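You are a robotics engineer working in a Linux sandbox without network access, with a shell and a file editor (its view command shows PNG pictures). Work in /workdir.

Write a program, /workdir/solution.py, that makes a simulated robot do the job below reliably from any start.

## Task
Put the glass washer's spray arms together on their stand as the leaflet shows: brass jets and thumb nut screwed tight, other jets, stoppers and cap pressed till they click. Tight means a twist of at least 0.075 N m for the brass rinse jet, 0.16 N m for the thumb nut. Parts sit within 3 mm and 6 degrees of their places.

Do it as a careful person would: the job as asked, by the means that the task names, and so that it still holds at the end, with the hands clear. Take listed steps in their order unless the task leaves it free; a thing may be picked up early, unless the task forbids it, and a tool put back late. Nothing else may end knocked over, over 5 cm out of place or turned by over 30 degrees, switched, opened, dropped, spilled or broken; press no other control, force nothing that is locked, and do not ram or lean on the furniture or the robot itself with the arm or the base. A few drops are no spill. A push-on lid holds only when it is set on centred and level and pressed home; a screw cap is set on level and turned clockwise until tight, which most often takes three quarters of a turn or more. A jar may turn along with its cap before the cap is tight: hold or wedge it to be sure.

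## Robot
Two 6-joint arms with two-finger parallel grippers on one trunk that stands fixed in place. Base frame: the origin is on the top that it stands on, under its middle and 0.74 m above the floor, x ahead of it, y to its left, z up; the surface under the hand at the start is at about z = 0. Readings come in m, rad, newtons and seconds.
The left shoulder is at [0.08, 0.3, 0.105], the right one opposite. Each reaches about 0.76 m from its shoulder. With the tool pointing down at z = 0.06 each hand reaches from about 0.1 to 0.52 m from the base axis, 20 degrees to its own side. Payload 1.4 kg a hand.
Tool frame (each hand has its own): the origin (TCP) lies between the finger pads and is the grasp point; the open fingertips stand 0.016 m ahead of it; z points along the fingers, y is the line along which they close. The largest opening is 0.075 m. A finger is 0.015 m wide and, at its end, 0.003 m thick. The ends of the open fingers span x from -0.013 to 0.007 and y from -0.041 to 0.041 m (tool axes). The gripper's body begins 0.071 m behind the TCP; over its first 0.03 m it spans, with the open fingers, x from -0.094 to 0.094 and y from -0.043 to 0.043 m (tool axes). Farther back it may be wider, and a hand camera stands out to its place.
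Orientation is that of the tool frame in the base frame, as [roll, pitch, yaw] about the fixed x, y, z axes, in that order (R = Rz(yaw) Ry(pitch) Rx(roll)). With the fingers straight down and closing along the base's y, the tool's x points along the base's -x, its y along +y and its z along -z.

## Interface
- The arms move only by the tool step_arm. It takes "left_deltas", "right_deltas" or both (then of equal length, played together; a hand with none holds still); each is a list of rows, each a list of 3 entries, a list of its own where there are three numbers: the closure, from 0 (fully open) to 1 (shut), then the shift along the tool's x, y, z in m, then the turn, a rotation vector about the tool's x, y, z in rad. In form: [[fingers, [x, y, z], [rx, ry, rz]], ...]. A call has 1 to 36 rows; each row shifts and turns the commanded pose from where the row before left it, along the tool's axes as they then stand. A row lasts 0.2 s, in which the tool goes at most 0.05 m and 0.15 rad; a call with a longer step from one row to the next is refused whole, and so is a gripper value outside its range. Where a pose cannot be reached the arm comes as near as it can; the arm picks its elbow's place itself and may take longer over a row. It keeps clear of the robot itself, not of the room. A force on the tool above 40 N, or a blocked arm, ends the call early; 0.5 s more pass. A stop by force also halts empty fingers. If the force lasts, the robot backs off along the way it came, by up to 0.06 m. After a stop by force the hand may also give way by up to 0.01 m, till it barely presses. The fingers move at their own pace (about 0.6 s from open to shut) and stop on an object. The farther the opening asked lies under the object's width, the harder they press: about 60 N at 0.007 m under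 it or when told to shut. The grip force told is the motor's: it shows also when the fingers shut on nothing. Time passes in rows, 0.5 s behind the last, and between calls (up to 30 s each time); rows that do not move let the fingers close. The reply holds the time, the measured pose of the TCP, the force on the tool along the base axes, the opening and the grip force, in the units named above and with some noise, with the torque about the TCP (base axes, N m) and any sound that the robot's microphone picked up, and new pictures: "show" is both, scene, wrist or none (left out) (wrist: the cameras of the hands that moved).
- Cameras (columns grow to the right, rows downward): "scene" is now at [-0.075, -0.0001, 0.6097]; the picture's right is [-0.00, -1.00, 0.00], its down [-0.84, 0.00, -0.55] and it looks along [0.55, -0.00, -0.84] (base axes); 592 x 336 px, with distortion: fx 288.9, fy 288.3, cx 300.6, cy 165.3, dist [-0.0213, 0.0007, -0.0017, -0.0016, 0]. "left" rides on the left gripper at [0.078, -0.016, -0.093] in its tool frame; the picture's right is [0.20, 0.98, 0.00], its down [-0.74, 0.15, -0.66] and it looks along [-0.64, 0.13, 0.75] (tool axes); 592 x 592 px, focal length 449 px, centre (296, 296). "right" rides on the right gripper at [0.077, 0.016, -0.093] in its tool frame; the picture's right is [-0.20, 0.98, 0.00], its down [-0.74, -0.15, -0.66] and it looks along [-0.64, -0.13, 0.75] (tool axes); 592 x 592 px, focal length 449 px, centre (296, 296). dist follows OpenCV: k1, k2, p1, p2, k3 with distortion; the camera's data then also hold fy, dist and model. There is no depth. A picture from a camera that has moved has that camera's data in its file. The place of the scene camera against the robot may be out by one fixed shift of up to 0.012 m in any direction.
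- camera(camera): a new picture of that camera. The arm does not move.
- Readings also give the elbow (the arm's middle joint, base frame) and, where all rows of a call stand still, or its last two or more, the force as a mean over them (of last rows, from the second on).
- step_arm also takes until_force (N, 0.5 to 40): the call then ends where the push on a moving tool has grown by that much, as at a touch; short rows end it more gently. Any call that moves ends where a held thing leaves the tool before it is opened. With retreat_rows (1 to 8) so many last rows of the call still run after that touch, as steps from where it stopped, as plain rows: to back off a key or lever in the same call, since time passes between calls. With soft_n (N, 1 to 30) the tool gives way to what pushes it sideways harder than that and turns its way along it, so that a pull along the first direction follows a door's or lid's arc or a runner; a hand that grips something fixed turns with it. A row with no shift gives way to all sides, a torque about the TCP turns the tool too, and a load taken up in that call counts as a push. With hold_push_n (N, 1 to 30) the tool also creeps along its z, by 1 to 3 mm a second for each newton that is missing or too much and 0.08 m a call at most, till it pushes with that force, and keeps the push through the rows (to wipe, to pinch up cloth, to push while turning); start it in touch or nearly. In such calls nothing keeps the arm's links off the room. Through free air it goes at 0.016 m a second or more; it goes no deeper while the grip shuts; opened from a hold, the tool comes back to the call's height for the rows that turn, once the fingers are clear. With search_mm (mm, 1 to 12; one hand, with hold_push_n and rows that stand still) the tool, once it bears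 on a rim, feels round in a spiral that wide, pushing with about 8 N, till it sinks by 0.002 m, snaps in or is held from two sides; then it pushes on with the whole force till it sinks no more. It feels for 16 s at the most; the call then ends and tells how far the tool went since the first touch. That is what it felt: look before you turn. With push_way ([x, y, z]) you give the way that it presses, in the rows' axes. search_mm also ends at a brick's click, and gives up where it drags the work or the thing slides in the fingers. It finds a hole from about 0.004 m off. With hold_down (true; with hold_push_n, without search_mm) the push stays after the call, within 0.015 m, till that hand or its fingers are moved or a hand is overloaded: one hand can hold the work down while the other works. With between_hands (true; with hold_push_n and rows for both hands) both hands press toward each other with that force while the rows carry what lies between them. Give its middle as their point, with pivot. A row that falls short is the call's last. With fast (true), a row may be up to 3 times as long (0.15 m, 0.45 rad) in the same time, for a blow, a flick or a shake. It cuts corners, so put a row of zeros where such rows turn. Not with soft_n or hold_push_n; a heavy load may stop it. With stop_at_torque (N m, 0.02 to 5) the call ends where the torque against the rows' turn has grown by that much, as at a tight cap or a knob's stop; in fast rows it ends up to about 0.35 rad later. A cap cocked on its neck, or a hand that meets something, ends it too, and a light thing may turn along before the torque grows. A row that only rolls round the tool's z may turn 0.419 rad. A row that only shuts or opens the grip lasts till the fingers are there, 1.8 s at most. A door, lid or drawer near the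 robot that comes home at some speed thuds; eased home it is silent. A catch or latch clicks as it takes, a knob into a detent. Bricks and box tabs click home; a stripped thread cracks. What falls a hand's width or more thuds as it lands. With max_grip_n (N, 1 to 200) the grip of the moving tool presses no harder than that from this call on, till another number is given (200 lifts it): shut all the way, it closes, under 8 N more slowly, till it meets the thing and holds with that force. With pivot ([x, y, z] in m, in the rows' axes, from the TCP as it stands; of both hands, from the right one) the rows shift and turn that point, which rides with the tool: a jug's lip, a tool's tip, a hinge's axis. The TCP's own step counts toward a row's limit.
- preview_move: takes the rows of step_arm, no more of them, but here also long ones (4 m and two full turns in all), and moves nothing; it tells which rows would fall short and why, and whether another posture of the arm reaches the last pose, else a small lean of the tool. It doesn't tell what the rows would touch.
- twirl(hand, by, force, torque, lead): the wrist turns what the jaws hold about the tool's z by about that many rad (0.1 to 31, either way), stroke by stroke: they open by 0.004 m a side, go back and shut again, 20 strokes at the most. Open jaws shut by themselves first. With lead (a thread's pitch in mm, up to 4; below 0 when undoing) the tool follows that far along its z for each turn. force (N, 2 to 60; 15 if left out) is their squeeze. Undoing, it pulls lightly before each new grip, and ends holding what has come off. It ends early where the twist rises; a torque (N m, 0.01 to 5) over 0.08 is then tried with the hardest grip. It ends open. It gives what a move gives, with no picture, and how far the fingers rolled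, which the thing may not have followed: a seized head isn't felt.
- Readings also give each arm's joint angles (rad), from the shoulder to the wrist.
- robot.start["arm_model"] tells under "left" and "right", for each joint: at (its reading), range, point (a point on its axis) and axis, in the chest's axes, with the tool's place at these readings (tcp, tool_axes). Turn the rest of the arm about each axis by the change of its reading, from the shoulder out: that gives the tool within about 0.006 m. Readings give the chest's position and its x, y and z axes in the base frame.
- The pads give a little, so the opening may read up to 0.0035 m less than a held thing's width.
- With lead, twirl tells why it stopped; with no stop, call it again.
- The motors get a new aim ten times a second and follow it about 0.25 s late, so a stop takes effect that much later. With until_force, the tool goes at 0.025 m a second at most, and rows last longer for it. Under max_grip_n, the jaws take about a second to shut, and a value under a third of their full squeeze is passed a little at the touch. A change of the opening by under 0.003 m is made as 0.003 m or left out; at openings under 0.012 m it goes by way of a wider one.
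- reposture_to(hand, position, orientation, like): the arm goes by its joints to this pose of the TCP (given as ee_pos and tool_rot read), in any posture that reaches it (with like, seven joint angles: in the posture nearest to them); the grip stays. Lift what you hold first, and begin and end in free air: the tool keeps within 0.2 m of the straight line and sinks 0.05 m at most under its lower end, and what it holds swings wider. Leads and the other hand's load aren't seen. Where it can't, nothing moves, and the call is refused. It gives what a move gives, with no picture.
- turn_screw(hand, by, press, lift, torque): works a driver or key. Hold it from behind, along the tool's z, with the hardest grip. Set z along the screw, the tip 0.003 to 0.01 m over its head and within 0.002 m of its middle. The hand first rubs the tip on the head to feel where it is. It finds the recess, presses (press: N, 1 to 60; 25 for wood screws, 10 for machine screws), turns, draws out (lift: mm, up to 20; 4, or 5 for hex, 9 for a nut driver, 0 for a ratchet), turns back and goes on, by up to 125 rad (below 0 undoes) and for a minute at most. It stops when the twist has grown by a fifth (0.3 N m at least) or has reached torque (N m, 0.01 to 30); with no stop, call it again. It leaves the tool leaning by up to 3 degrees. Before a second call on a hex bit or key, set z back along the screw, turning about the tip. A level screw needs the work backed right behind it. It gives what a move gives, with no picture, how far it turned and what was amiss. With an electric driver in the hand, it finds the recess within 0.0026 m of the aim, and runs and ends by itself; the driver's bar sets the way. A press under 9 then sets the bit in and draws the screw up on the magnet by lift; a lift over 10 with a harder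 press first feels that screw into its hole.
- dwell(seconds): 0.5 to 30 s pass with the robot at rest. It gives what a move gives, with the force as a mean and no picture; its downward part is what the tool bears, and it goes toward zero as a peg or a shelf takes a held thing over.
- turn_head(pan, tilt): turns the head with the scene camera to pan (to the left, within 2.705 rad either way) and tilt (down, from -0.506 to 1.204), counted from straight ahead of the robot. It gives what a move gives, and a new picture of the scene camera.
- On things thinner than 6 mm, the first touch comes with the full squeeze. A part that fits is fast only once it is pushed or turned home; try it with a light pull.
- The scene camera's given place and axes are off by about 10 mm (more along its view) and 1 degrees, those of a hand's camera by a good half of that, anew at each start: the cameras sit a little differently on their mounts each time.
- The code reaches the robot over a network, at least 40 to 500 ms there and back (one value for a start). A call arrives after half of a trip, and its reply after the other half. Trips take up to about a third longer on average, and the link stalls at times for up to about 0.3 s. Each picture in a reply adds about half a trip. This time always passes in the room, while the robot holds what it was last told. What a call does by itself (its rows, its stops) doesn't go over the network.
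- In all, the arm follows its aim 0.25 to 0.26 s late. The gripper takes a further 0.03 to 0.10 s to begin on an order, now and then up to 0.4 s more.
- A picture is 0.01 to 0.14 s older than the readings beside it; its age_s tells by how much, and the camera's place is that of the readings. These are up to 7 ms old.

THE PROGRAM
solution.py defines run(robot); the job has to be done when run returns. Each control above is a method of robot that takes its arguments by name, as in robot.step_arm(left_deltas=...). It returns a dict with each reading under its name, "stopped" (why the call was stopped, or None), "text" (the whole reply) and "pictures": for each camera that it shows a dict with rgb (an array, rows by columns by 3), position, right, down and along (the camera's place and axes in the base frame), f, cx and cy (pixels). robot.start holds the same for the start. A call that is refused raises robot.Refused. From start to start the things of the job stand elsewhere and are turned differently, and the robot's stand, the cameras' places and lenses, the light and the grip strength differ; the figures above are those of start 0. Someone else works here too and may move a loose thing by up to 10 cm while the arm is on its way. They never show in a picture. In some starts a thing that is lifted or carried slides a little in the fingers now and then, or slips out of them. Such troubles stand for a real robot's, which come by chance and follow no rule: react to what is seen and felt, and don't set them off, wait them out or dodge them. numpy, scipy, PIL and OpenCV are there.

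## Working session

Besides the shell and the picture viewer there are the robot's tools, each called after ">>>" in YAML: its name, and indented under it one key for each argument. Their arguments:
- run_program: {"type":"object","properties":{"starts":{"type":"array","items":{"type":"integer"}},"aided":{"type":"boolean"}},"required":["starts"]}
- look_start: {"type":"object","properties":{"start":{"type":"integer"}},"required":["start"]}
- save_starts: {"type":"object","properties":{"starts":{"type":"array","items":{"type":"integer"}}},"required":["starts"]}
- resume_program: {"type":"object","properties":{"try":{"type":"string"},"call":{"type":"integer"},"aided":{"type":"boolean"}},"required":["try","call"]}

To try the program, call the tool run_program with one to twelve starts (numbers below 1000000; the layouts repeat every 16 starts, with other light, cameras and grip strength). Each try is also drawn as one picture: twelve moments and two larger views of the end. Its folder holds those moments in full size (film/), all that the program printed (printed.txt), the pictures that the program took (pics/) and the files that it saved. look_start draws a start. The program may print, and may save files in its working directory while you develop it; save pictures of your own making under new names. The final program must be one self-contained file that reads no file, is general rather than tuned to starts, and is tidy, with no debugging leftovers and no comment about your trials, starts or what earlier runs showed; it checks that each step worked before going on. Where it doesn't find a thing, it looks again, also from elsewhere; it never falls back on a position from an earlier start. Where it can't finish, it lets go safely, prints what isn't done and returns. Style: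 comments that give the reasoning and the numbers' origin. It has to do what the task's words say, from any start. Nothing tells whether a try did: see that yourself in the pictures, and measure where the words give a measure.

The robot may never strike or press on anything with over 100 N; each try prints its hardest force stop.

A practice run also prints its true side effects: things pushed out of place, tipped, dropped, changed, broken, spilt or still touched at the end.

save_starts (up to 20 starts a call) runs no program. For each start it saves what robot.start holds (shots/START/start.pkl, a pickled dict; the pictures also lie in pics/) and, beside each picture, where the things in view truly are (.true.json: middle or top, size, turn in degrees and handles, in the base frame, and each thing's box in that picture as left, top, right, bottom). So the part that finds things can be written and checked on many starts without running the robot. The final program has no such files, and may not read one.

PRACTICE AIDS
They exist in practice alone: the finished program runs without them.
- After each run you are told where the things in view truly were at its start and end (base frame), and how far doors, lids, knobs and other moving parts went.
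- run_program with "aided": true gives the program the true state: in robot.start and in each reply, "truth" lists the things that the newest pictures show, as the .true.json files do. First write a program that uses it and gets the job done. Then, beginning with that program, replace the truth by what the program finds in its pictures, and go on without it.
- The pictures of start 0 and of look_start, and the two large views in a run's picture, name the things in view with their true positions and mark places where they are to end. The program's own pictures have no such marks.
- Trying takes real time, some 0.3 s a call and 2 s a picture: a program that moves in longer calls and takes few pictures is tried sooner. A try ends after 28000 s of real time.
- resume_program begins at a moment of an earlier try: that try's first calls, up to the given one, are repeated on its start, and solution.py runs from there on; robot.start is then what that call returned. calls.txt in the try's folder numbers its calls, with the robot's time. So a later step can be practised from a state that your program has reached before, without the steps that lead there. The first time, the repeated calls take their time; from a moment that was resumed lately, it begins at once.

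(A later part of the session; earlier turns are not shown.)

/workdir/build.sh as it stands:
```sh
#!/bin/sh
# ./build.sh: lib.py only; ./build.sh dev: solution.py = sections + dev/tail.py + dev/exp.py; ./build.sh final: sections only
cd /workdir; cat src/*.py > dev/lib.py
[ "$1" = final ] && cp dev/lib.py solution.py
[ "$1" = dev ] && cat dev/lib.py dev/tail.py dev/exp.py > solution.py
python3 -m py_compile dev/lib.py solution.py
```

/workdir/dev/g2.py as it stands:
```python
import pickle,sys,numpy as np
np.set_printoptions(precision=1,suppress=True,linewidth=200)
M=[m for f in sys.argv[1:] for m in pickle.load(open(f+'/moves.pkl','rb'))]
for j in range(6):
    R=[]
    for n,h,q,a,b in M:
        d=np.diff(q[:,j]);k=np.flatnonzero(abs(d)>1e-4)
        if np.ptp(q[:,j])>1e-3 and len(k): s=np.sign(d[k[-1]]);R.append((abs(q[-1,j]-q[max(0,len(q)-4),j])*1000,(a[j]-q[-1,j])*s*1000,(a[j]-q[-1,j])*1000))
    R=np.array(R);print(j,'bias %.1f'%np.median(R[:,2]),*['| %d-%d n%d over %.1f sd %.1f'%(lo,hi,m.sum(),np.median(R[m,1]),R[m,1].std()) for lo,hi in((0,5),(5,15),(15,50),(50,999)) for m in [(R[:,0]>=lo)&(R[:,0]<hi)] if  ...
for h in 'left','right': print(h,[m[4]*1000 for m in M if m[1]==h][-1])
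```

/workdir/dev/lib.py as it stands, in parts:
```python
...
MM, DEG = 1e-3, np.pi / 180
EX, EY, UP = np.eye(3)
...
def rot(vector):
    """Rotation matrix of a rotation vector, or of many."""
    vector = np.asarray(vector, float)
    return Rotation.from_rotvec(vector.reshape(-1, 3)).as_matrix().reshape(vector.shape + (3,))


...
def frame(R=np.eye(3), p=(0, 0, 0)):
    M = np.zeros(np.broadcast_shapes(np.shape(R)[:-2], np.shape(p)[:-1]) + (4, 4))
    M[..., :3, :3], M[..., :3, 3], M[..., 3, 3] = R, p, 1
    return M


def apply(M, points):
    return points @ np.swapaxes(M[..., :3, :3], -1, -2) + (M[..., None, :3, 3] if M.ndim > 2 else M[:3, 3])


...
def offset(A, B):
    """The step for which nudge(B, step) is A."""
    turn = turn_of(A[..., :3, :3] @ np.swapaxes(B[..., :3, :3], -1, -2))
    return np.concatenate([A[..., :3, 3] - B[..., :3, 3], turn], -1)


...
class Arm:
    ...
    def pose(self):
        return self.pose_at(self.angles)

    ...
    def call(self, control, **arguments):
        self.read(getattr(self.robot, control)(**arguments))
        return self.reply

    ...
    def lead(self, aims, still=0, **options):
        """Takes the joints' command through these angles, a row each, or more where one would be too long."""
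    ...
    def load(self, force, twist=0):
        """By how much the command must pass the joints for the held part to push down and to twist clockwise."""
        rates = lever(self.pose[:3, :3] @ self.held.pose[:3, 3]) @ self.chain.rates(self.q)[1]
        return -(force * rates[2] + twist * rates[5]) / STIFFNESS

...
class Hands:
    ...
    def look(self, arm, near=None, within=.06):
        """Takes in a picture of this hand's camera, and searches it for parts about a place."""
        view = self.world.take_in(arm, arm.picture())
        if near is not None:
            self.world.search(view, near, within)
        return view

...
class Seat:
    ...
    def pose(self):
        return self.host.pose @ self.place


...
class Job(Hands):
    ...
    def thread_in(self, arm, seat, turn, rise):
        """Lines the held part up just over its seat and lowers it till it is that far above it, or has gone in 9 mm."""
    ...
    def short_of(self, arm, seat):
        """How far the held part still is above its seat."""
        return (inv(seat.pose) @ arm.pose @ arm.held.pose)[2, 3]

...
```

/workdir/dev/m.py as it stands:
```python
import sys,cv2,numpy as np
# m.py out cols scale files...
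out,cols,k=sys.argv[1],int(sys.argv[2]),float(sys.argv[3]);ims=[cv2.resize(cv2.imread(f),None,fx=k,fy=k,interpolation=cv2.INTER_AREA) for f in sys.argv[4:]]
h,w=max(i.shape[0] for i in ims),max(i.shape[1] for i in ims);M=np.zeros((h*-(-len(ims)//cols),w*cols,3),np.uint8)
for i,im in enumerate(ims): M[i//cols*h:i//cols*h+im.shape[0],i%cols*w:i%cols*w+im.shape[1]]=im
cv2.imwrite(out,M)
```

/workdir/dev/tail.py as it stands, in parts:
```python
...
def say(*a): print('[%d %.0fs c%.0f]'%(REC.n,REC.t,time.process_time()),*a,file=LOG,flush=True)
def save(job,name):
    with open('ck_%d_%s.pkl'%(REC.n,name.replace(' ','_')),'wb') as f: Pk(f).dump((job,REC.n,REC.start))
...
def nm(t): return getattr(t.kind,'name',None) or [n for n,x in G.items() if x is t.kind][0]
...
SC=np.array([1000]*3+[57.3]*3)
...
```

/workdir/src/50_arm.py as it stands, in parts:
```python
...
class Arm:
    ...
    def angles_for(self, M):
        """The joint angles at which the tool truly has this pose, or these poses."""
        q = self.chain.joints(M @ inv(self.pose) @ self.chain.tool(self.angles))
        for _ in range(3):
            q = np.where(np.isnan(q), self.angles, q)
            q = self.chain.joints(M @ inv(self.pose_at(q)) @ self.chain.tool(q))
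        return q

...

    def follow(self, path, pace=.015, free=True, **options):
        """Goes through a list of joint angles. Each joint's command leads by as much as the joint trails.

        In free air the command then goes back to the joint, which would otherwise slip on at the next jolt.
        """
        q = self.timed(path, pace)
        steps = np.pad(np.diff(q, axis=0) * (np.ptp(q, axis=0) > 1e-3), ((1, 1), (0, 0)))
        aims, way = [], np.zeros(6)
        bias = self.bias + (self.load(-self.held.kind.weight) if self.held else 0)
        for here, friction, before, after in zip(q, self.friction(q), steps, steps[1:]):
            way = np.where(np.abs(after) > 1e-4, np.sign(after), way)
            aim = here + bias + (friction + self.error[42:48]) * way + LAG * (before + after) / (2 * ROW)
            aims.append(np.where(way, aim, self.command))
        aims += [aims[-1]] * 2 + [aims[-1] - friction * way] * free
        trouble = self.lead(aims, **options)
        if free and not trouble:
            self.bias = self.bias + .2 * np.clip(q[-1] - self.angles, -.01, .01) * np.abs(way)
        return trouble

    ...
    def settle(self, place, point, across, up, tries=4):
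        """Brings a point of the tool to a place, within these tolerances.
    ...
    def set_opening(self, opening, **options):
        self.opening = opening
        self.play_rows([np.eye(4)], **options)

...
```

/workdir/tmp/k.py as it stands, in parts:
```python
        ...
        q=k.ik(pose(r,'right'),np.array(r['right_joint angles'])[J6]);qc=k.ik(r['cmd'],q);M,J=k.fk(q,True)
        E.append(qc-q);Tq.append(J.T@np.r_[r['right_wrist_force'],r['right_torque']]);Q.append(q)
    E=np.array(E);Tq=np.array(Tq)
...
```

```bash
cd /workdir && grep -v "look\|at grasp" runs/020_start0/log.txt | cut -c1-130; python3 dev/g2.py runs/020_start0
```

```text
[115 0s c3] plan sleeve(444,262,18 t0 s0.00) left slip
[117 289s c4] arrived [ 3.9 -0.3  2.2 -0.3 -0.9 -0.2]
[121 296s c5] width 0.0258 60.0
[121 296s c5] put cost 0.3980815572603152 0.010460000000000004
[122 301s c6] arrived [-0.4 -5.2 -2.2 -0.7 -0.1 -0.2]
[124 305s c6] moved [-2.1 -0.5 -1.6  0.1  0.1 -0.4]
[126 307s c7] miss [-0.5   0.15  0.  ] 1.3489470344515697
[127 310s c7] down [ 0.4 -0.7 -0.3 -0.2  0.1  0.2] [ 2.9 -5.6  2. ]
[128 313s c7] down [-1.4 -1.3  0.3 -0.2 -0.  -0.3] [ 1.1 -2.9 -1. ]
[131 317s c8] placed [  -0.    -0.1    0.5    0.    -0.  -120. ] z 62.9 0.6389759841867702
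[131 317s c10] plan ring(327,192,12 t1 s0.00) left slip
[132 325s c11] arrived [ 0.2  0.2  1.4 -0.2 -0.4 -0.5]
[136 333s c13] width 0.0308 60.2
[136 333s c14] put cost 0.2620536206400198 0.0
[137 338s c14] arrived [ 2.1 -1.7 -0.3 -0.8 -0.6 -0.1]
[139 342s c15] moved [ 0.1 -0.2 -1.6  0.1  0.2  0.3]
[141 344s c16] miss [-0.47 -0.97  0.  ] 4.0167568833821
[142 347s c16] down [ 1.3  0.3 -0.2  0.1 -0.   0.1] [ 3.6 -4.   2.1]
[143 350s c16] down [-0.2 -1.   1.9 -0.3 -0.2  0.1] [ 2.6 -2.7  0.5]
[146 354s c17] placed [  -0.3   -0.1    0.9    0.1   -0.1 -142.5] z 85.9 0.6183645417427146
[146 354s c18] plan rinse arm(262,222,20 t3 s0.36) right slip
[148 369s c19] arrived [ 1.9  1.8  0.2  0.2  0.  -0.4]
[152 377s c21] width 0.0327 60.3
[152 377s c21] put cost 0.26070301831325793 0.0
[153 382s c22] arrived [-1.6  1.9  2.5  0.4 -0.5  0.3]
[155 386s c23] moved [-1.4  0.2 -0.9 -0.1  0.4  0.1]
[160 393s c23] miss [-0.3  -0.39  0.  ] 2.24961515700714
[161 396s c23] down [ 1.   0.3 -0.1  0.3 -0.1 -0.1] [3.1 1.3 1. ]
[162 398s c23] down [ 1.3  0.4 -0.7  0.4 -0.1 -0.4] [0.1 0.2 0. ]
[165 402s c24] placed [  -0.    -0.1   -0.     0.3    0.1 -179.6] z 94.0 0.5034116873480865
[165 402s c26] plan brass jet(254,-409,17 t0 s0.51) right screw
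[166 410s c26] arrived [ 1.6 -1.9 -0.7  0.  -0.1  0.9]
[170 417s c27] width 0.016 59.7
[170 417s c27] put cost 0.5208631368993949 0.0
[171 423s c28] arrived [ 1.8  0.9  2.5  0.8 -0.8 -0.6]
[172 423s c29] end
0 bias -1.7 | 0-5 n9 over -0.3 sd 2.9 | 15-50 n1 over -2.1 sd 0.0 | 50-999 n9 over 1.9 sd 4.8
1 bias -0.9 | 0-5 n6 over -0.5 sd 5.8 | 5-15 n6 over 2.8 sd 5.1 | 15-50 n8 over -1.7 sd 2.3 | 50-999 n5 over 7.3 sd 5.0
2 bias 0.6 | 15-50 n3 over 1.0 sd 13.7 | 50-999 n17 over 2.2 sd 8.8
3 bias -1.4 | 0-5 n6 over -2.9 sd 2.3 | 5-15 n5 over -4.1 sd 4.8 | 15-50 n3 over 11.4 sd 8.1 | 50-999 n14 over 7.4 sd 9.0
4 bias -0.7 | 0-5 n10 over -0.0 sd 2.6 | 5-15 n5 over 0.5 sd 3.3 | 15-50 n6 over -0.4 sd 2.3 | 50-999 n1 over 6.3 sd 0.0
5 bias 2.1 | 0-5 n7 over 3.2 sd 4.3 | 5-15 n3 over 2.2 sd 1.8 | 15-50 n5 over 2.5 sd 3.5 | 50-999 n5 over 7.9 sd 5.4
left [-0.1 -0.2 -6.3  1.5 -0.1 -1.3]
right [-3.4 -5.7  2.1 -1.6  1.9  1.3]
```

```bash
cd /workdir && cat > dev/exp.py <<'E'
def experiment(robot):
    job=load('/workdir/runs/020_start0/ck_172_brass.pkl');w=job.world;S=w.stand;arm=job.arms[0];seat,turn,_=job.dbg
    say([(nm(t),round(1000*(inv(S.pose)@t.pose)[2,3],1)) for t in w.built],S.pose[2,3],arm.held.pose.round(3),arm.q)
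    try: job.thread_in(arm,seat,turn,3*MM) if 0 else None
    except Setback: pass
    seat.depth=8*MM;job.short_of0=job.short_of;job.short_of=lambda a,s:0
    job.thread_in(arm,seat,turn,2*MM);job.short_of=job.short_of0;del job.short_of,job.short_of0
    def rep(n): say(n,'h %.1f'%(1000*job.short_of(arm,seat)),(offset(arm.pose@arm.held.pose,seat.pose)*SC).round(1),'F',arm.force,arm.reply['right_torque'],arm.width,'q6 %.2f'%arm.q[5])
    rep('in');rest=arm.command;arm.lead(rest+np.outer([.5,1,1,1],arm.load(5)));rep('5N');arm.lead([rest],still=2);rep('0N');job.look(arm);save(job,'in')
    for k in range(5):
        arm.call('twirl',hand='right',by=3.14,force=15,torque=.12,lead=1)
        say({a:b for a,b in arm.reply.items() if a not in robot.start});rep('twirl');h=arm.held;arm.held=None;job.look(arm);arm.held=h
        if 'twist' in arm.reply['text']: break
E
./build.sh dev
```

```text
(no output)
```

>>> resume_program:
  try: "020_start0"
  call: 172

```text
start 0: the program ran to its end; ended at 529 s after 12 calls; force stops 0; side effects: none; picture: runs/021_start0/film.png
truly, at the start (base frame, m): spray arm stand middle [0.325, -0.105, 0.074], turned -90.0 degrees; bearing ring middle [0.277, 0.379, 0.013], turned -76.0 degrees; bearing ring middle [0.333, 0.191, 0.013], turned 28.0 degrees; bearing ring middle [0.369, 0.134, 0.013], turned 164.0 degrees; spacer sleeve middle [0.447, 0.262, 0.019], turned -85.0 degrees; wash arm middle [0.325, 0.335, 0.032], turned 0.0 degrees; rinse arm middle [0.268, 0.22, 0.021], turned 103.0 degrees; drive jet middle [0.314, -0.539, 0.009], turned 84.0 degrees; wash jet middle [0.423, -0.502, 0.017], turned 110.0 degrees; wash jet middle [0.459, -0.37, 0.017], turned -27.0 degrees; wash jet middle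 [0.253, -0.375, 0.017], turned 70.0 degrees; wash jet middle [0.267, -0.321, 0.017], turned 116.0 degrees; drive jet middle [0.272, -0.451, 0.017], turned -96.0 degrees; end stopper middle [0.364, -0.47, 0.019], turned -178.0 degrees; end stopper middle [0.428, -0.424, 0.019], turned 156.0 degrees; brass rinse jet middle [0.269, -0.41, 0.017], turned -9.0 degrees
truly, at the end (base frame, m): spray arm stand middle [0.325, -0.105, 0.074], turned -90.0 degrees; bearing ring middle [0.277, 0.379, 0.013], turned -76.0 degrees; bearing ring middle [0.325, -0.105, 0.092], turned -26.0 degrees; spacer sleeve middle [0.325, -0.105, 0.076], turned -116.0 degrees; wash arm middle [0.325, -0.104, 0.053], turned -90.0 degrees; rinse arm middle [0.325, -0.105, 0.109], turned 90.0 degrees; drive jet middle [0.314, -0.539, 0.009], turned 84.0 degrees; wash jet middle [0.325, -0.156, 0.066], turned -42.0 degrees; wash jet middle [0.267, -0.321, 0.017], turned 116.0 degrees; drive jet middle [0.325, 0.0, 0.066], turned 91.0 degrees; end stopper middle [0.325, -0.234, 0.059], turned 11.0 degrees; brass rinse jet middle [0.383, -0.106, 0.124], turned -98.0 degrees; brass rinse jet middle [0.303, -0.341, 0.017], turned -180.0 degrees; brass rinse jet middle [0.273, -0.523, 0.017], turned 174.0 degrees; spindle cap middle [0.387, -0.274, 0.016], turned 105.0 degrees; leaflet middle [0.604, -0.09, 0.133], turned -88.0 degrees
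```

```bash
cd /workdir && grep -v "at grasp" runs/021_start0/log.txt | cut -c1-400
```

```text
[172 0s c1] [('ring', np.float64(27.4)), ('wash arm', np.float64(38.1)), ('blue jet', np.float64(55.9)), ('orange jet', np.float64(55.9)), ('stopper', np.float64(46.8)), ('sleeve', np.float64(63.0)), ('ring', np.float64(85.5)), ('rinse arm', np.float64(94.4))] 0.00025684410460039876 [[-1.    0.01 -0.01  0.  ]
 [ 0.01  1.   -0.01 -0.  ]
 [ 0.01 -0.01 -1.    0.02]
 [ 0.    0.    0.    1.  ]] [ 0.68  0.31  1.35  1.4   1.57 -1.78]
[173 426s c1] moved [-0.3 -0.3  0.2  0.1  0.1  0.2]
[174 426s c2] look r d=[-0.2  0.2  0.1  0.   0.   0. ] rinse:0.38 STAND:0.47 wash :0.37 ARM_B:0.66 HELD 0.63 p[ 2.  -0.  20.9] ax[-0.02 -0.01 -1.  ]
[174 426s c2] miss [-0.32 -0.17  0.  ] 3.4874763673143767
[175 429s c2] down [ 0.4 -0.7  7.1  1.  -0.9 -0.2] [2.1 2.5 2.1]
[175 429s c2] in h 9.1 [  0.7  -0.3   9.1  -0.6  -1.7 142.3] F [2.1 2.5 2.1] [-0.05, 0.09, 0.0] 0.016 q6 -1.79
[176 430s c2] 5N h 4.1 [ -0.4  -0.6   4.1   0.1  -1.3 142.1] F [-0.9  0.2  3.1] [0.0, 0.0, -0.01] 0.016 q6 -1.79
[177 432s c2] 0N h 5.2 [  0.5  -0.9   5.2  -0.3  -1.5 142.1] F [-0.8 -0.6 -0.1] [-0.05, -0.05, 0.02] 0.016 q6 -1.79
[178 432s c3] look r d=[ 0.  -0.3 -0.1 -0.  -0.   0. ] STAND:0.48 rinse:0.37 wash :0.35 ARM_B:0.64 HELD 0.61 p[ 2.1 -0.1 20.9] ax[-0.02 -0.01 -1.  ]
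[179 441s c3] {'left_mean force': [-0.01, 0.07, 0.02], 'right_mean force': [4.11, 2.18, 1.31], 'fingers rolled': 3.142, 'strokes': 2}
[179 441s c3] twirl h 6.6 [ -0.1   2.8   6.6   2.    2.6 -37.6] F [4.7 2.3 1.7] [-0.04, -0.03, 0.04] 0.0262 q6 1.11
[180 441s c4] look r d=[-0.8  0.1 -0.6  0.1  0.   0.1] STAND:0.49 rinse:0.39 wash :0.60 JET_B:0.49
[181 490s c4] STOPPED twirl the arm has no room for the strokes
[181 490s c4] {'fingers rolled': 0.681, 'strokes': 4}
[181 490s c4] twirl h -6.3 [ -5.5   1.   -6.3   3.    2.  -48.3] F [-2.9 -0.7 -0.6] [-0.04, -0.05, 0.35] 0.0384 q6 1.29
[182 490s c5] look r d=[ 0.2  0.   0.2 -0.1 -0.   0.1] STAND:0.55 rinse:0.38 wash :0.57 JET_B:0.51
[183 528s c5] STOPPED twirl the twist at the wrist rose to the torque asked for
[183 528s c5] {'left_mean force': [-0.09, -0.12, -0.18], 'right_mean force': [0.28, 0.1, 0.25], 'fingers rolled': 0.0, 'strokes': 2}
[183 528s c5] twirl h -5.7 [ -7.3   0.4  -5.7   4.    1.4 -31.7] F [0.2 0.9 0. ] [0.0, 0.0, 0.01] 0.0737 q6 1.02
[184 528s c6] look r d=[-0.3 -0.   0.1 -0.   0.  -0. ] rinse:0.41 STAND:0.54 wash :0.59 JET_B:0.45
[184 528s c6] end
```

```bash
cd /workdir/runs/021_start0; python3 ../../dev/m.py /workdir/tmp/m1.png 3 0.7 v174.jpg v178.jpg v180.jpg v182.jpg v184.jpg; python3 - <<'E'
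import pickle
s,L=pickle.load(open('log.pkl','rb'))
for n,k,r in L:
    if n=='twirl': print([l for l in r['text'].split('\n') if not l.startswith(('left','chest','head'))])
E
```

```text
['time: 441.1', 'right_ee_pos: [0.3839, -0.0979, 0.1393]', 'right_tool_rot: [3.069, -0.01, 2.466]', 'right_wrist_force: [4.7, 2.3, 1.7]', 'right_mean force: [4.11, 2.18, 1.31]', 'right_torque: [-0.04, -0.03, 0.04]', 'right_width: 0.0262', 'right_grip_force: 0.1', 'right_joint angles: [0.436, 0.447, 0.0, 1.222, 1.412, 1.529, 1.112]', 'right_elbow: [0.182, -0.2429, 0.343]', 'fingers rolled: 3.142', 'strokes: 2']
['time: 490.5', 'right_ee_pos: [0.3794, -0.1005, 0.1282]', 'right_tool_rot: [3.051, -0.017, 2.277]', 'right_wrist_force: [-2.9, -0.7, -0.6]', 'right_torque: [-0.04, -0.05, 0.35]', 'right_width: 0.0384', 'right_grip_force: 10.1', 'right_joint angles: [0.428, 0.365, 0.0, 1.386, 1.309, 1.531, 1.295]', 'right_elbow: [0.1639, -0.2529, 0.3522]', 'fingers rolled: 0.681', 'strokes: 4', 'stopped: the arm has no room for the strokes']
['time: 528.2', 'right_ee_pos: [0.3766, -0.0997, 0.1281]', 'right_tool_rot: [3.031, 0.007, 2.566]', 'right_wrist_force: [0.2, 0.9, 0.0]', 'right_mean force: [0.28, 0.1, 0.25]', 'right_torque: [0.0, 0.0, 0.01]', 'right_width: 0.0737', 'right_grip_force: 0.1', 'right_joint angles: [0.442, 0.387, 0.0, 1.353, 1.302, 1.518, 1.019]', 'right_elbow: [0.1679, -0.2491, 0.3491]', 'fingers rolled: 0.0', 'strokes: 2', 'stopped: the twist at the wrist rose to the torque asked for']
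```

View /workdir/tmp/m1.png

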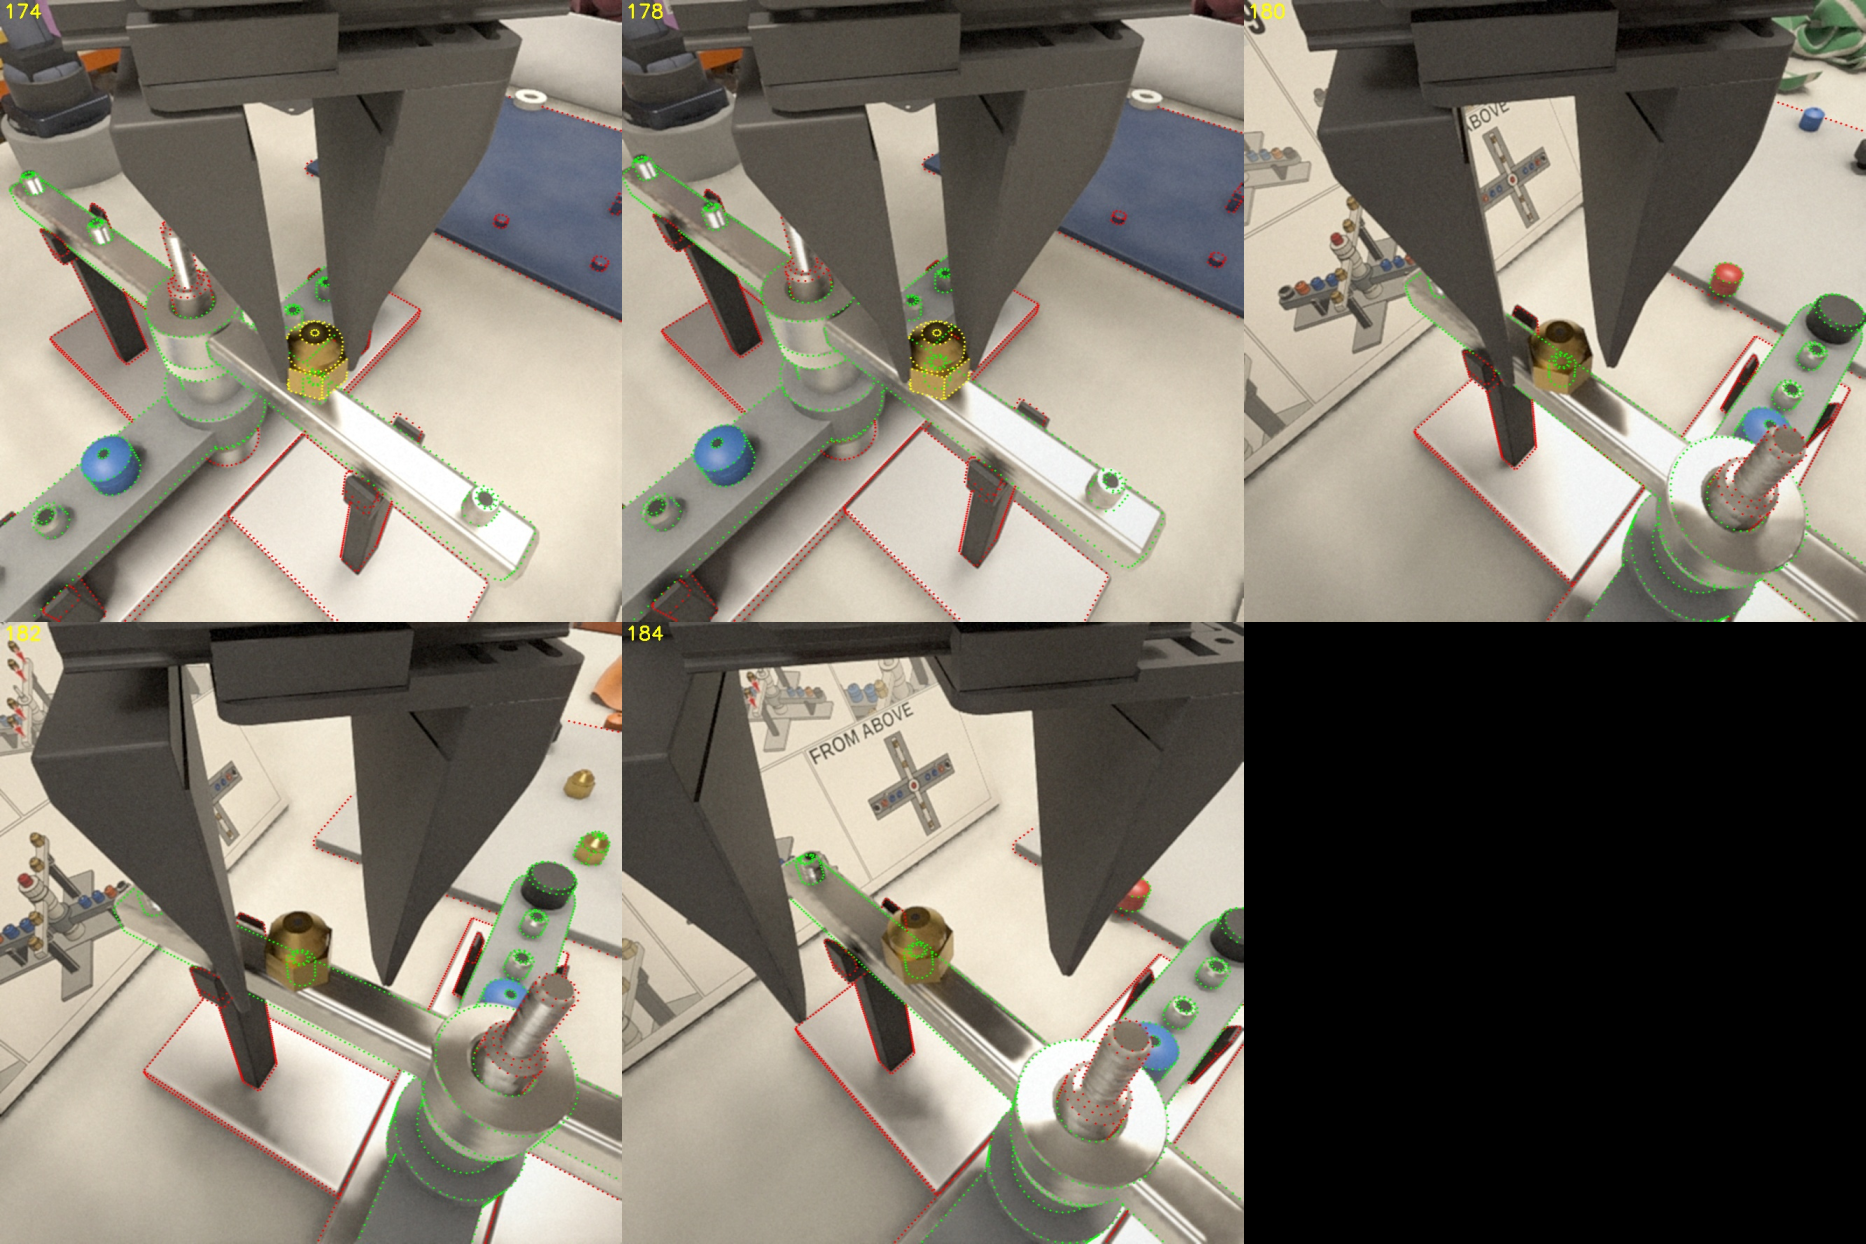

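```bash
cd /workdir
cat > tmp/p.py <<'E'
import sys;sys.path.insert(0,'dev');from ed import *
f='src/50_arm.py'
sub(f,"def follow(self, path, pace=.015, free=True, **options):","def follow(self, path, pace=.015, free=True, push=0, **options):")
sub(f,"self.load(-self.held.kind.weight)","self.load(push - self.held.kind.weight)")
E
python3 tmp/p.py; cat > dev/exp.py <<'E'
def experiment(robot):
    job=load('/workdir/runs/021_start0/ck_178_in.pkl');w=job.world;S=w.stand;arm=job.arms[0];seat,turn,_=job.dbg
    def rep(n): say(n,(offset(arm.pose@held.pose,seat.pose)*SC).round(1),'F',arm.force,arm.reply['right_torque'],arm.width,arm.reply['right_grip_force'],'e',((arm.command-arm.q)*1000).round(0))
    held=arm.held;h=job.short_of(arm,seat)-1*MM
    def arc(a,b,h): 
        t=np.linspace(a,b,int(abs(a-b)/.1)+2)[1:];return arm.angles_for(seat.pose@frame(rot(np.outer(t,UP)),h*UP)@inv(held.pose))
    arm.set_opening(0,max_grip_n=10);rep('soft')
    for k in range(8):
        for part in range(2):
            r=arm.follow(arc(turn-part*np.pi/2,turn-(part+1)*np.pi/2,h),.04,free=False,push=3,stop_at_torque=.15);rep('turned')
            if r: break
        h=job.short_of(arm,seat)
        if r: break
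        arm.lead([arm.q+arm.bias]*2);arm.held=None;arm.set_opening(.035)
        arm.follow(np.vstack([arc(turn-np.pi,turn-.2,h+3*MM),arc(turn-.2,turn,h+.5*MM)]),.04);rep('back')
        arm.settle(apply(seat.pose,h*UP),held.pose[:3,3],1.2*MM,1*MM)
        arm.set_opening(0,max_grip_n=10);arm.held=held;job.look(arm);rep('grip');h=job.short_of(arm,seat)
    job.look(arm);save(job,'tight')
E
./build.sh dev
```

```text
(no output)
```

>>> resume_program:
  try: "021_start0"
  call: 178

```text
start 0: the program ran to its end; ended at 613 s after 60 calls; force stops 0; side effects: wa nozzle0 is still touched; picture: runs/022_start0/film.png
truly, at the start (base frame, m): spray arm stand middle [0.325, -0.105, 0.074], turned -90.0 degrees; bearing ring middle [0.277, 0.379, 0.013], turned -76.0 degrees; bearing ring middle [0.333, 0.191, 0.013], turned 28.0 degrees; bearing ring middle [0.369, 0.134, 0.013], turned 164.0 degrees; spacer sleeve middle [0.447, 0.262, 0.019], turned -85.0 degrees; wash arm middle [0.325, 0.335, 0.032], turned 0.0 degrees; rinse arm middle [0.268, 0.22, 0.021], turned 103.0 degrees; drive jet middle [0.314, -0.539, 0.009], turned 84.0 degrees; wash jet middle [0.423, -0.502, 0.017], turned 110.0 degrees; wash jet middle [0.459, -0.37, 0.017], turned -27.0 degrees; wash jet middle [0.253, -0.375, 0.017], turned 70.0 degrees; wash jet middle [0.267, -0.321, 0.017], turned 116.0 degrees; drive jet middle [0.272, -0.451, 0.017], turned -96.0 degrees; end stopper middle [0.364, -0.47, 0.019], turned -178.0 degrees; end stopper middle [0.428, -0.424, 0.019], turned 156.0 degrees; brass rinse jet middle [0.269, -0.41, 0.017], turned -9.0 degrees
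truly, at the end (base frame, m): spray arm stand middle [0.325, -0.105, 0.074], turned -90.0 degrees; bearing ring middle [0.277, 0.379, 0.013], turned -76.0 degrees; bearing ring middle [0.325, -0.105, 0.092], turned -26.0 degrees; spacer sleeve middle [0.325, -0.105, 0.076], turned -116.0 degrees; wash arm middle [0.325, -0.104, 0.053], turned -90.0 degrees; rinse arm middle [0.325, -0.106, 0.109], turned 90.0 degrees; drive jet middle [0.314, -0.539, 0.009], turned 84.0 degrees; wash jet middle [0.325, -0.156, 0.066], turned -42.0 degrees; wash jet middle [0.267, -0.321, 0.017], turned 116.0 degrees; drive jet middle [0.325, 0.0, 0.066], turned 91.0 degrees; end stopper middle [0.325, -0.234, 0.059], turned 11.0 degrees; brass rinse jet middle [0.383, -0.106, 0.121], turned 112.0 degrees; brass rinse jet middle [0.303, -0.341, 0.017], turned -180.0 degrees; brass rinse jet middle [0.273, -0.523, 0.017], turned 174.0 degrees; spindle cap middle [0.387, -0.274, 0.016], turned 105.0 degrees; leaflet middle [0.604, -0.09, 0.133], turned -88.0 degrees
```

```bash
cd /workdir && sed 's/look.*HELD/HELD/' runs/022_start0/log.txt | cut -c1-200
```

```text
[179 433s c1] soft [  0.9  -1.    5.   -0.5  -1.4 142. ] F [-1.7 -0.5 -0.4] [-0.03, -0.04, 0.04] 0.0163 12.7 e [-2. -8.  8. -7. -0.  5.]
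[180 438s c1] turned [-0.6 -1.6  3.8 -0.5  0.4 51.7] F [-4.8 -1.6  0.3] [-0.01, -0.02, 0.03] 0.0163 12.7 e [-8. 27.  3. 13. -7. 12.]
[181 444s c1] turned [  0.3  -0.6   3.9  -0.2  -0.1 -38.5] F [1.6 2.1 3.6] [-0.07, 0.05, 0.04] 0.0163 12.5 e [ -8. -10.  21. -19.   4.   8.]
[184 454s c1] back [  1.6  -1.7   3.6  -0.1   0.  143.3] F [-1.6 -1.6 -1.7] [0.04, -0.02, 0.0] 0.0346 0.0 e [ 0. -3. -3.  4. -1.  6.]
[187 458s c2] HELD 0.58 p[ 2.2 -0.1 20.6] ax[-0.04 -0.01 -1.  ]
[187 458s c2] grip [  0.1  -0.4   3.5  -0.   -0.  143. ] F [-0.2 -0.7  0.2] [-0.02, -0.06, 0.0] 0.0163 12.2 e [ 3. -7. -2.  0. -1.  8.]
[188 464s c2] turned [-0.3 -1.1  2.3 -0.7  0.4 51.8] F [-4.3 -3.   0.5] [0.03, -0.06, 0.01] 0.0167 12.7 e [-10.  25.   1.  15. -10.  13.]
[189 469s c2] turned [  0.6  -0.4   2.9  -0.3  -0.1 -38.4] F [2.9 1.8 3.7] [-0.05, 0.02, 0.04] 0.0167 12.0 e [ -7. -13.  22. -17.   4.  11.]
[192 479s c2] back [  2.2  -1.4   2.7  -0.1   0.1 143.3] F [ 0.6  0.4 -0.2] [-0.03, -0.01, -0.01] 0.0346 0.0 e [ 2. -8.  2.  1. -1.  7.]
[195 483s c3] HELD 0.58 p[ 2.3 -0.1 20.4] ax[-0.06 -0.01 -1.  ]
[195 483s c3] grip [  0.1  -0.2   3.   -0.8   0.2 143.1] F [0.7 0.2 0.6] [-0.04, 0.02, 0.0] 0.0167 14.3 e [ 2. -5.  2.  2. -3.  8.]
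[196 489s c3] turned [-0.4 -0.9  1.6 -0.3  0.3 51.6] F [-3.5 -2.3  0. ] [0.03, -0.04, 0.04] 0.0167 14.2 e [-6. 27. -4. 19. -2. 14.]
[197 494s c3] turned [  0.   -0.7   2.2  -0.3  -0.1 -38.5] F [2.7 1.8 4.3] [-0.07, 0.04, 0.04] 0.0167 14.0 e [ -6. -12.  19. -15.   5.  12.]
[200 504s c3] back [ -0.8  -2.1   2.4   0.3   0.7 143.1] F [ 0.  -0.6 -0.4] [0.0, -0.01, 0.0] 0.0346 0.1 e [-1. -7.  3. -9. -1.  3.]
[203 508s c4] HELD 0.58 p[ 2.7 -0.1 20.4] ax[-0.06 -0.01 -1.  ]
[203 508s c4] grip [  0.2  -0.3   2.5   0.2  -0.1 142.9] F [1.2 1.6 2.4] [0.01, 0.03, -0.02] 0.0167 6.8 e [ 1. -6.  2. -3.  1.  4.]
[204 514s c4] turned [ 0.2 -0.4  0.9 -0.4  0.2 51.5] F [-2.7 -1.3  0.5] [0.05, -0.03, 0.03] 0.0167 6.6 e [-6. 24.  0. 17. -2. 13.]
[205 518s c4] turned [  0.5  -0.5   1.1  -0.4  -0.  -38.6] F [4.2 2.9 4. ] [-0.03, 0.02, 0.1] 0.0167 6.2 e [ -5. -15.  21.   4.   5.  12.]
[208 527s c4] back [ -0.1  -1.7   1.    0.2   0.6 143. ] F [1.  0.5 0.8] [-0.04, 0.03, 0.0] 0.0346 0.1 e [ -0. -10.   5.  -9.  -1.   2.]
[211 531s c5] HELD 0.58 p[ 2.4 -0.1 19.6] ax[-0.1  -0.01 -0.99]
[211 531s c5] grip [  0.3  -0.1   1.5  -2.    0.7 142.7] F [2.1 1.  0.6] [-0.02, 0.01, 0.0] 0.0167 6.7 e [ 1. -9.  3. -1. -1.  3.]
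[212 537s c5] turned [ 0.3  0.  -0.5 -0.3  0.1 51.3] F [-4.8 -2.2 -0.3] [0.02, -0.01, 0.04] 0.0167 7.0 e [-6. 25. -4.  0. -2. 12.]
[213 541s c5] turned [  0.1  -0.1   0.3  -0.3   0.  -38.9] F [5.  2.7 3.5] [0.03, 0.09, 0.05] 0.0167 6.9 e [ -5. -14.  21.   7.   7.   8.]
[216 551s c5] back [  1.7  -1.    0.7  -0.2  -0.1 142.8] F [-0.5  0.8 -0.4] [0.01, 0.0, -0.01] 0.035 0.2 e [ 2. -8.  3.  0. -0.  4.]
[219 555s c6] HELD 0.55 p[ 3.8 -0.1 18.2] ax[-0.12 -0.01 -0.99]
[219 555s c7] grip [  0.9  -1.4   1.8  -1.5   0.4 142.2] F [-0.2  0.2  0.9] [-0.02, -0.04, 0.02] 0.0167 11.6 e [ 2. -7.  2. -1. -3.  4.]
[220 561s c7] turned [ 0.1 -0.5 -0.  -0.3  0.1 51.2] F [-3.7 -2.  -0.3] [-0.01, -0.02, 0.01] 0.0167 11.7 e [-4. 25. -3. -2. -2. 14.]
[221 566s c7] turned [ -0.2  -0.4   0.9  -0.4  -0.1 -38.2] F [3.2 1.7 2.3] [0.0, -0.05, 0.15] 0.0167 11.2 e [ -6. -16.  24.   6.   4.  22.]
[224 576s c7] back [  1.7  -0.7   1.9  -0.1   0.1 142.9] F [2.6 0.8 1.7] [-0.01, -0.01, 0.02] 0.0346 0.1 e [  2. -12.  11.  -6.  -1.   5.]
[228 582s c8] HELD 0.64 p[ 4.  -0.  18.2] ax[-0.15 -0.01 -0.99]
[228 582s c8] grip [  0.6  -0.7   1.2  -1.2   0.3 143. ] F [ 0.3 -0.1  1.3] [0.03, 0.03, 0.0] 0.0167 12.2 e [ 2. -4. 10. -7. -4.  5.]
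[229 589s c8] turned [-1.1 -2.  -0.5 -0.3  0.5 51.7] F [-3.1 -1.6  0.4] [0.0, -0.01, 0.06] 0.019 12.5 e [ -2.  25.  -3. -11.   1.  25.]
[230 595s c8] turned [  0.3  -0.7   0.3  -0.1  -0.2 -39. ] F [4.5 3.5 3.5] [-0.01, 0.04, 0.07] 0.0167 7.3 e [ -3. -11.  19.  12.   5.  12.]
[233 604s c8] back [  0.5  -1.2   1.6  -0.2  -0.1 143. ] F [-1.2 -0.5 -1.2] [0.04, -0.02, 0.01] 0.0346 0.1 e [ 2. -4.  3. -3. -2.  8.]
[236 608s c9] HELD 0.58 p[ 6.2  0.  18.7] ax[-0.17 -0.01 -0.99]
[236 608s c9] grip [  1.   -1.2   0.9  -1.   -0.  142.3] F [-0.3 -0.7 -0.5] [0.01, 0.02, 0.0] 0.0167 6.2 e [ 3. -1.  3. -4.  1.  9.]
[237 612s c9] STOPPED step_arm stopped in row 11 (right hand): the held thing left the tool; the commanded pose is now the measured one
[237 612s c9] turned [ 2.3  9.8 -2.2  1.1 -1.7 86.3] F [-2.8  0.4 -0.4] [0.01, 0.03, 0.02] 0.0 0.9 e [0. 0. 0. 0. 0. 0.]
[238 612s c10] HELD 0.63 p[18.9 -0.1 14.2] ax[-0.2  -0.01 -0.98]
[238 612s c10] end
```

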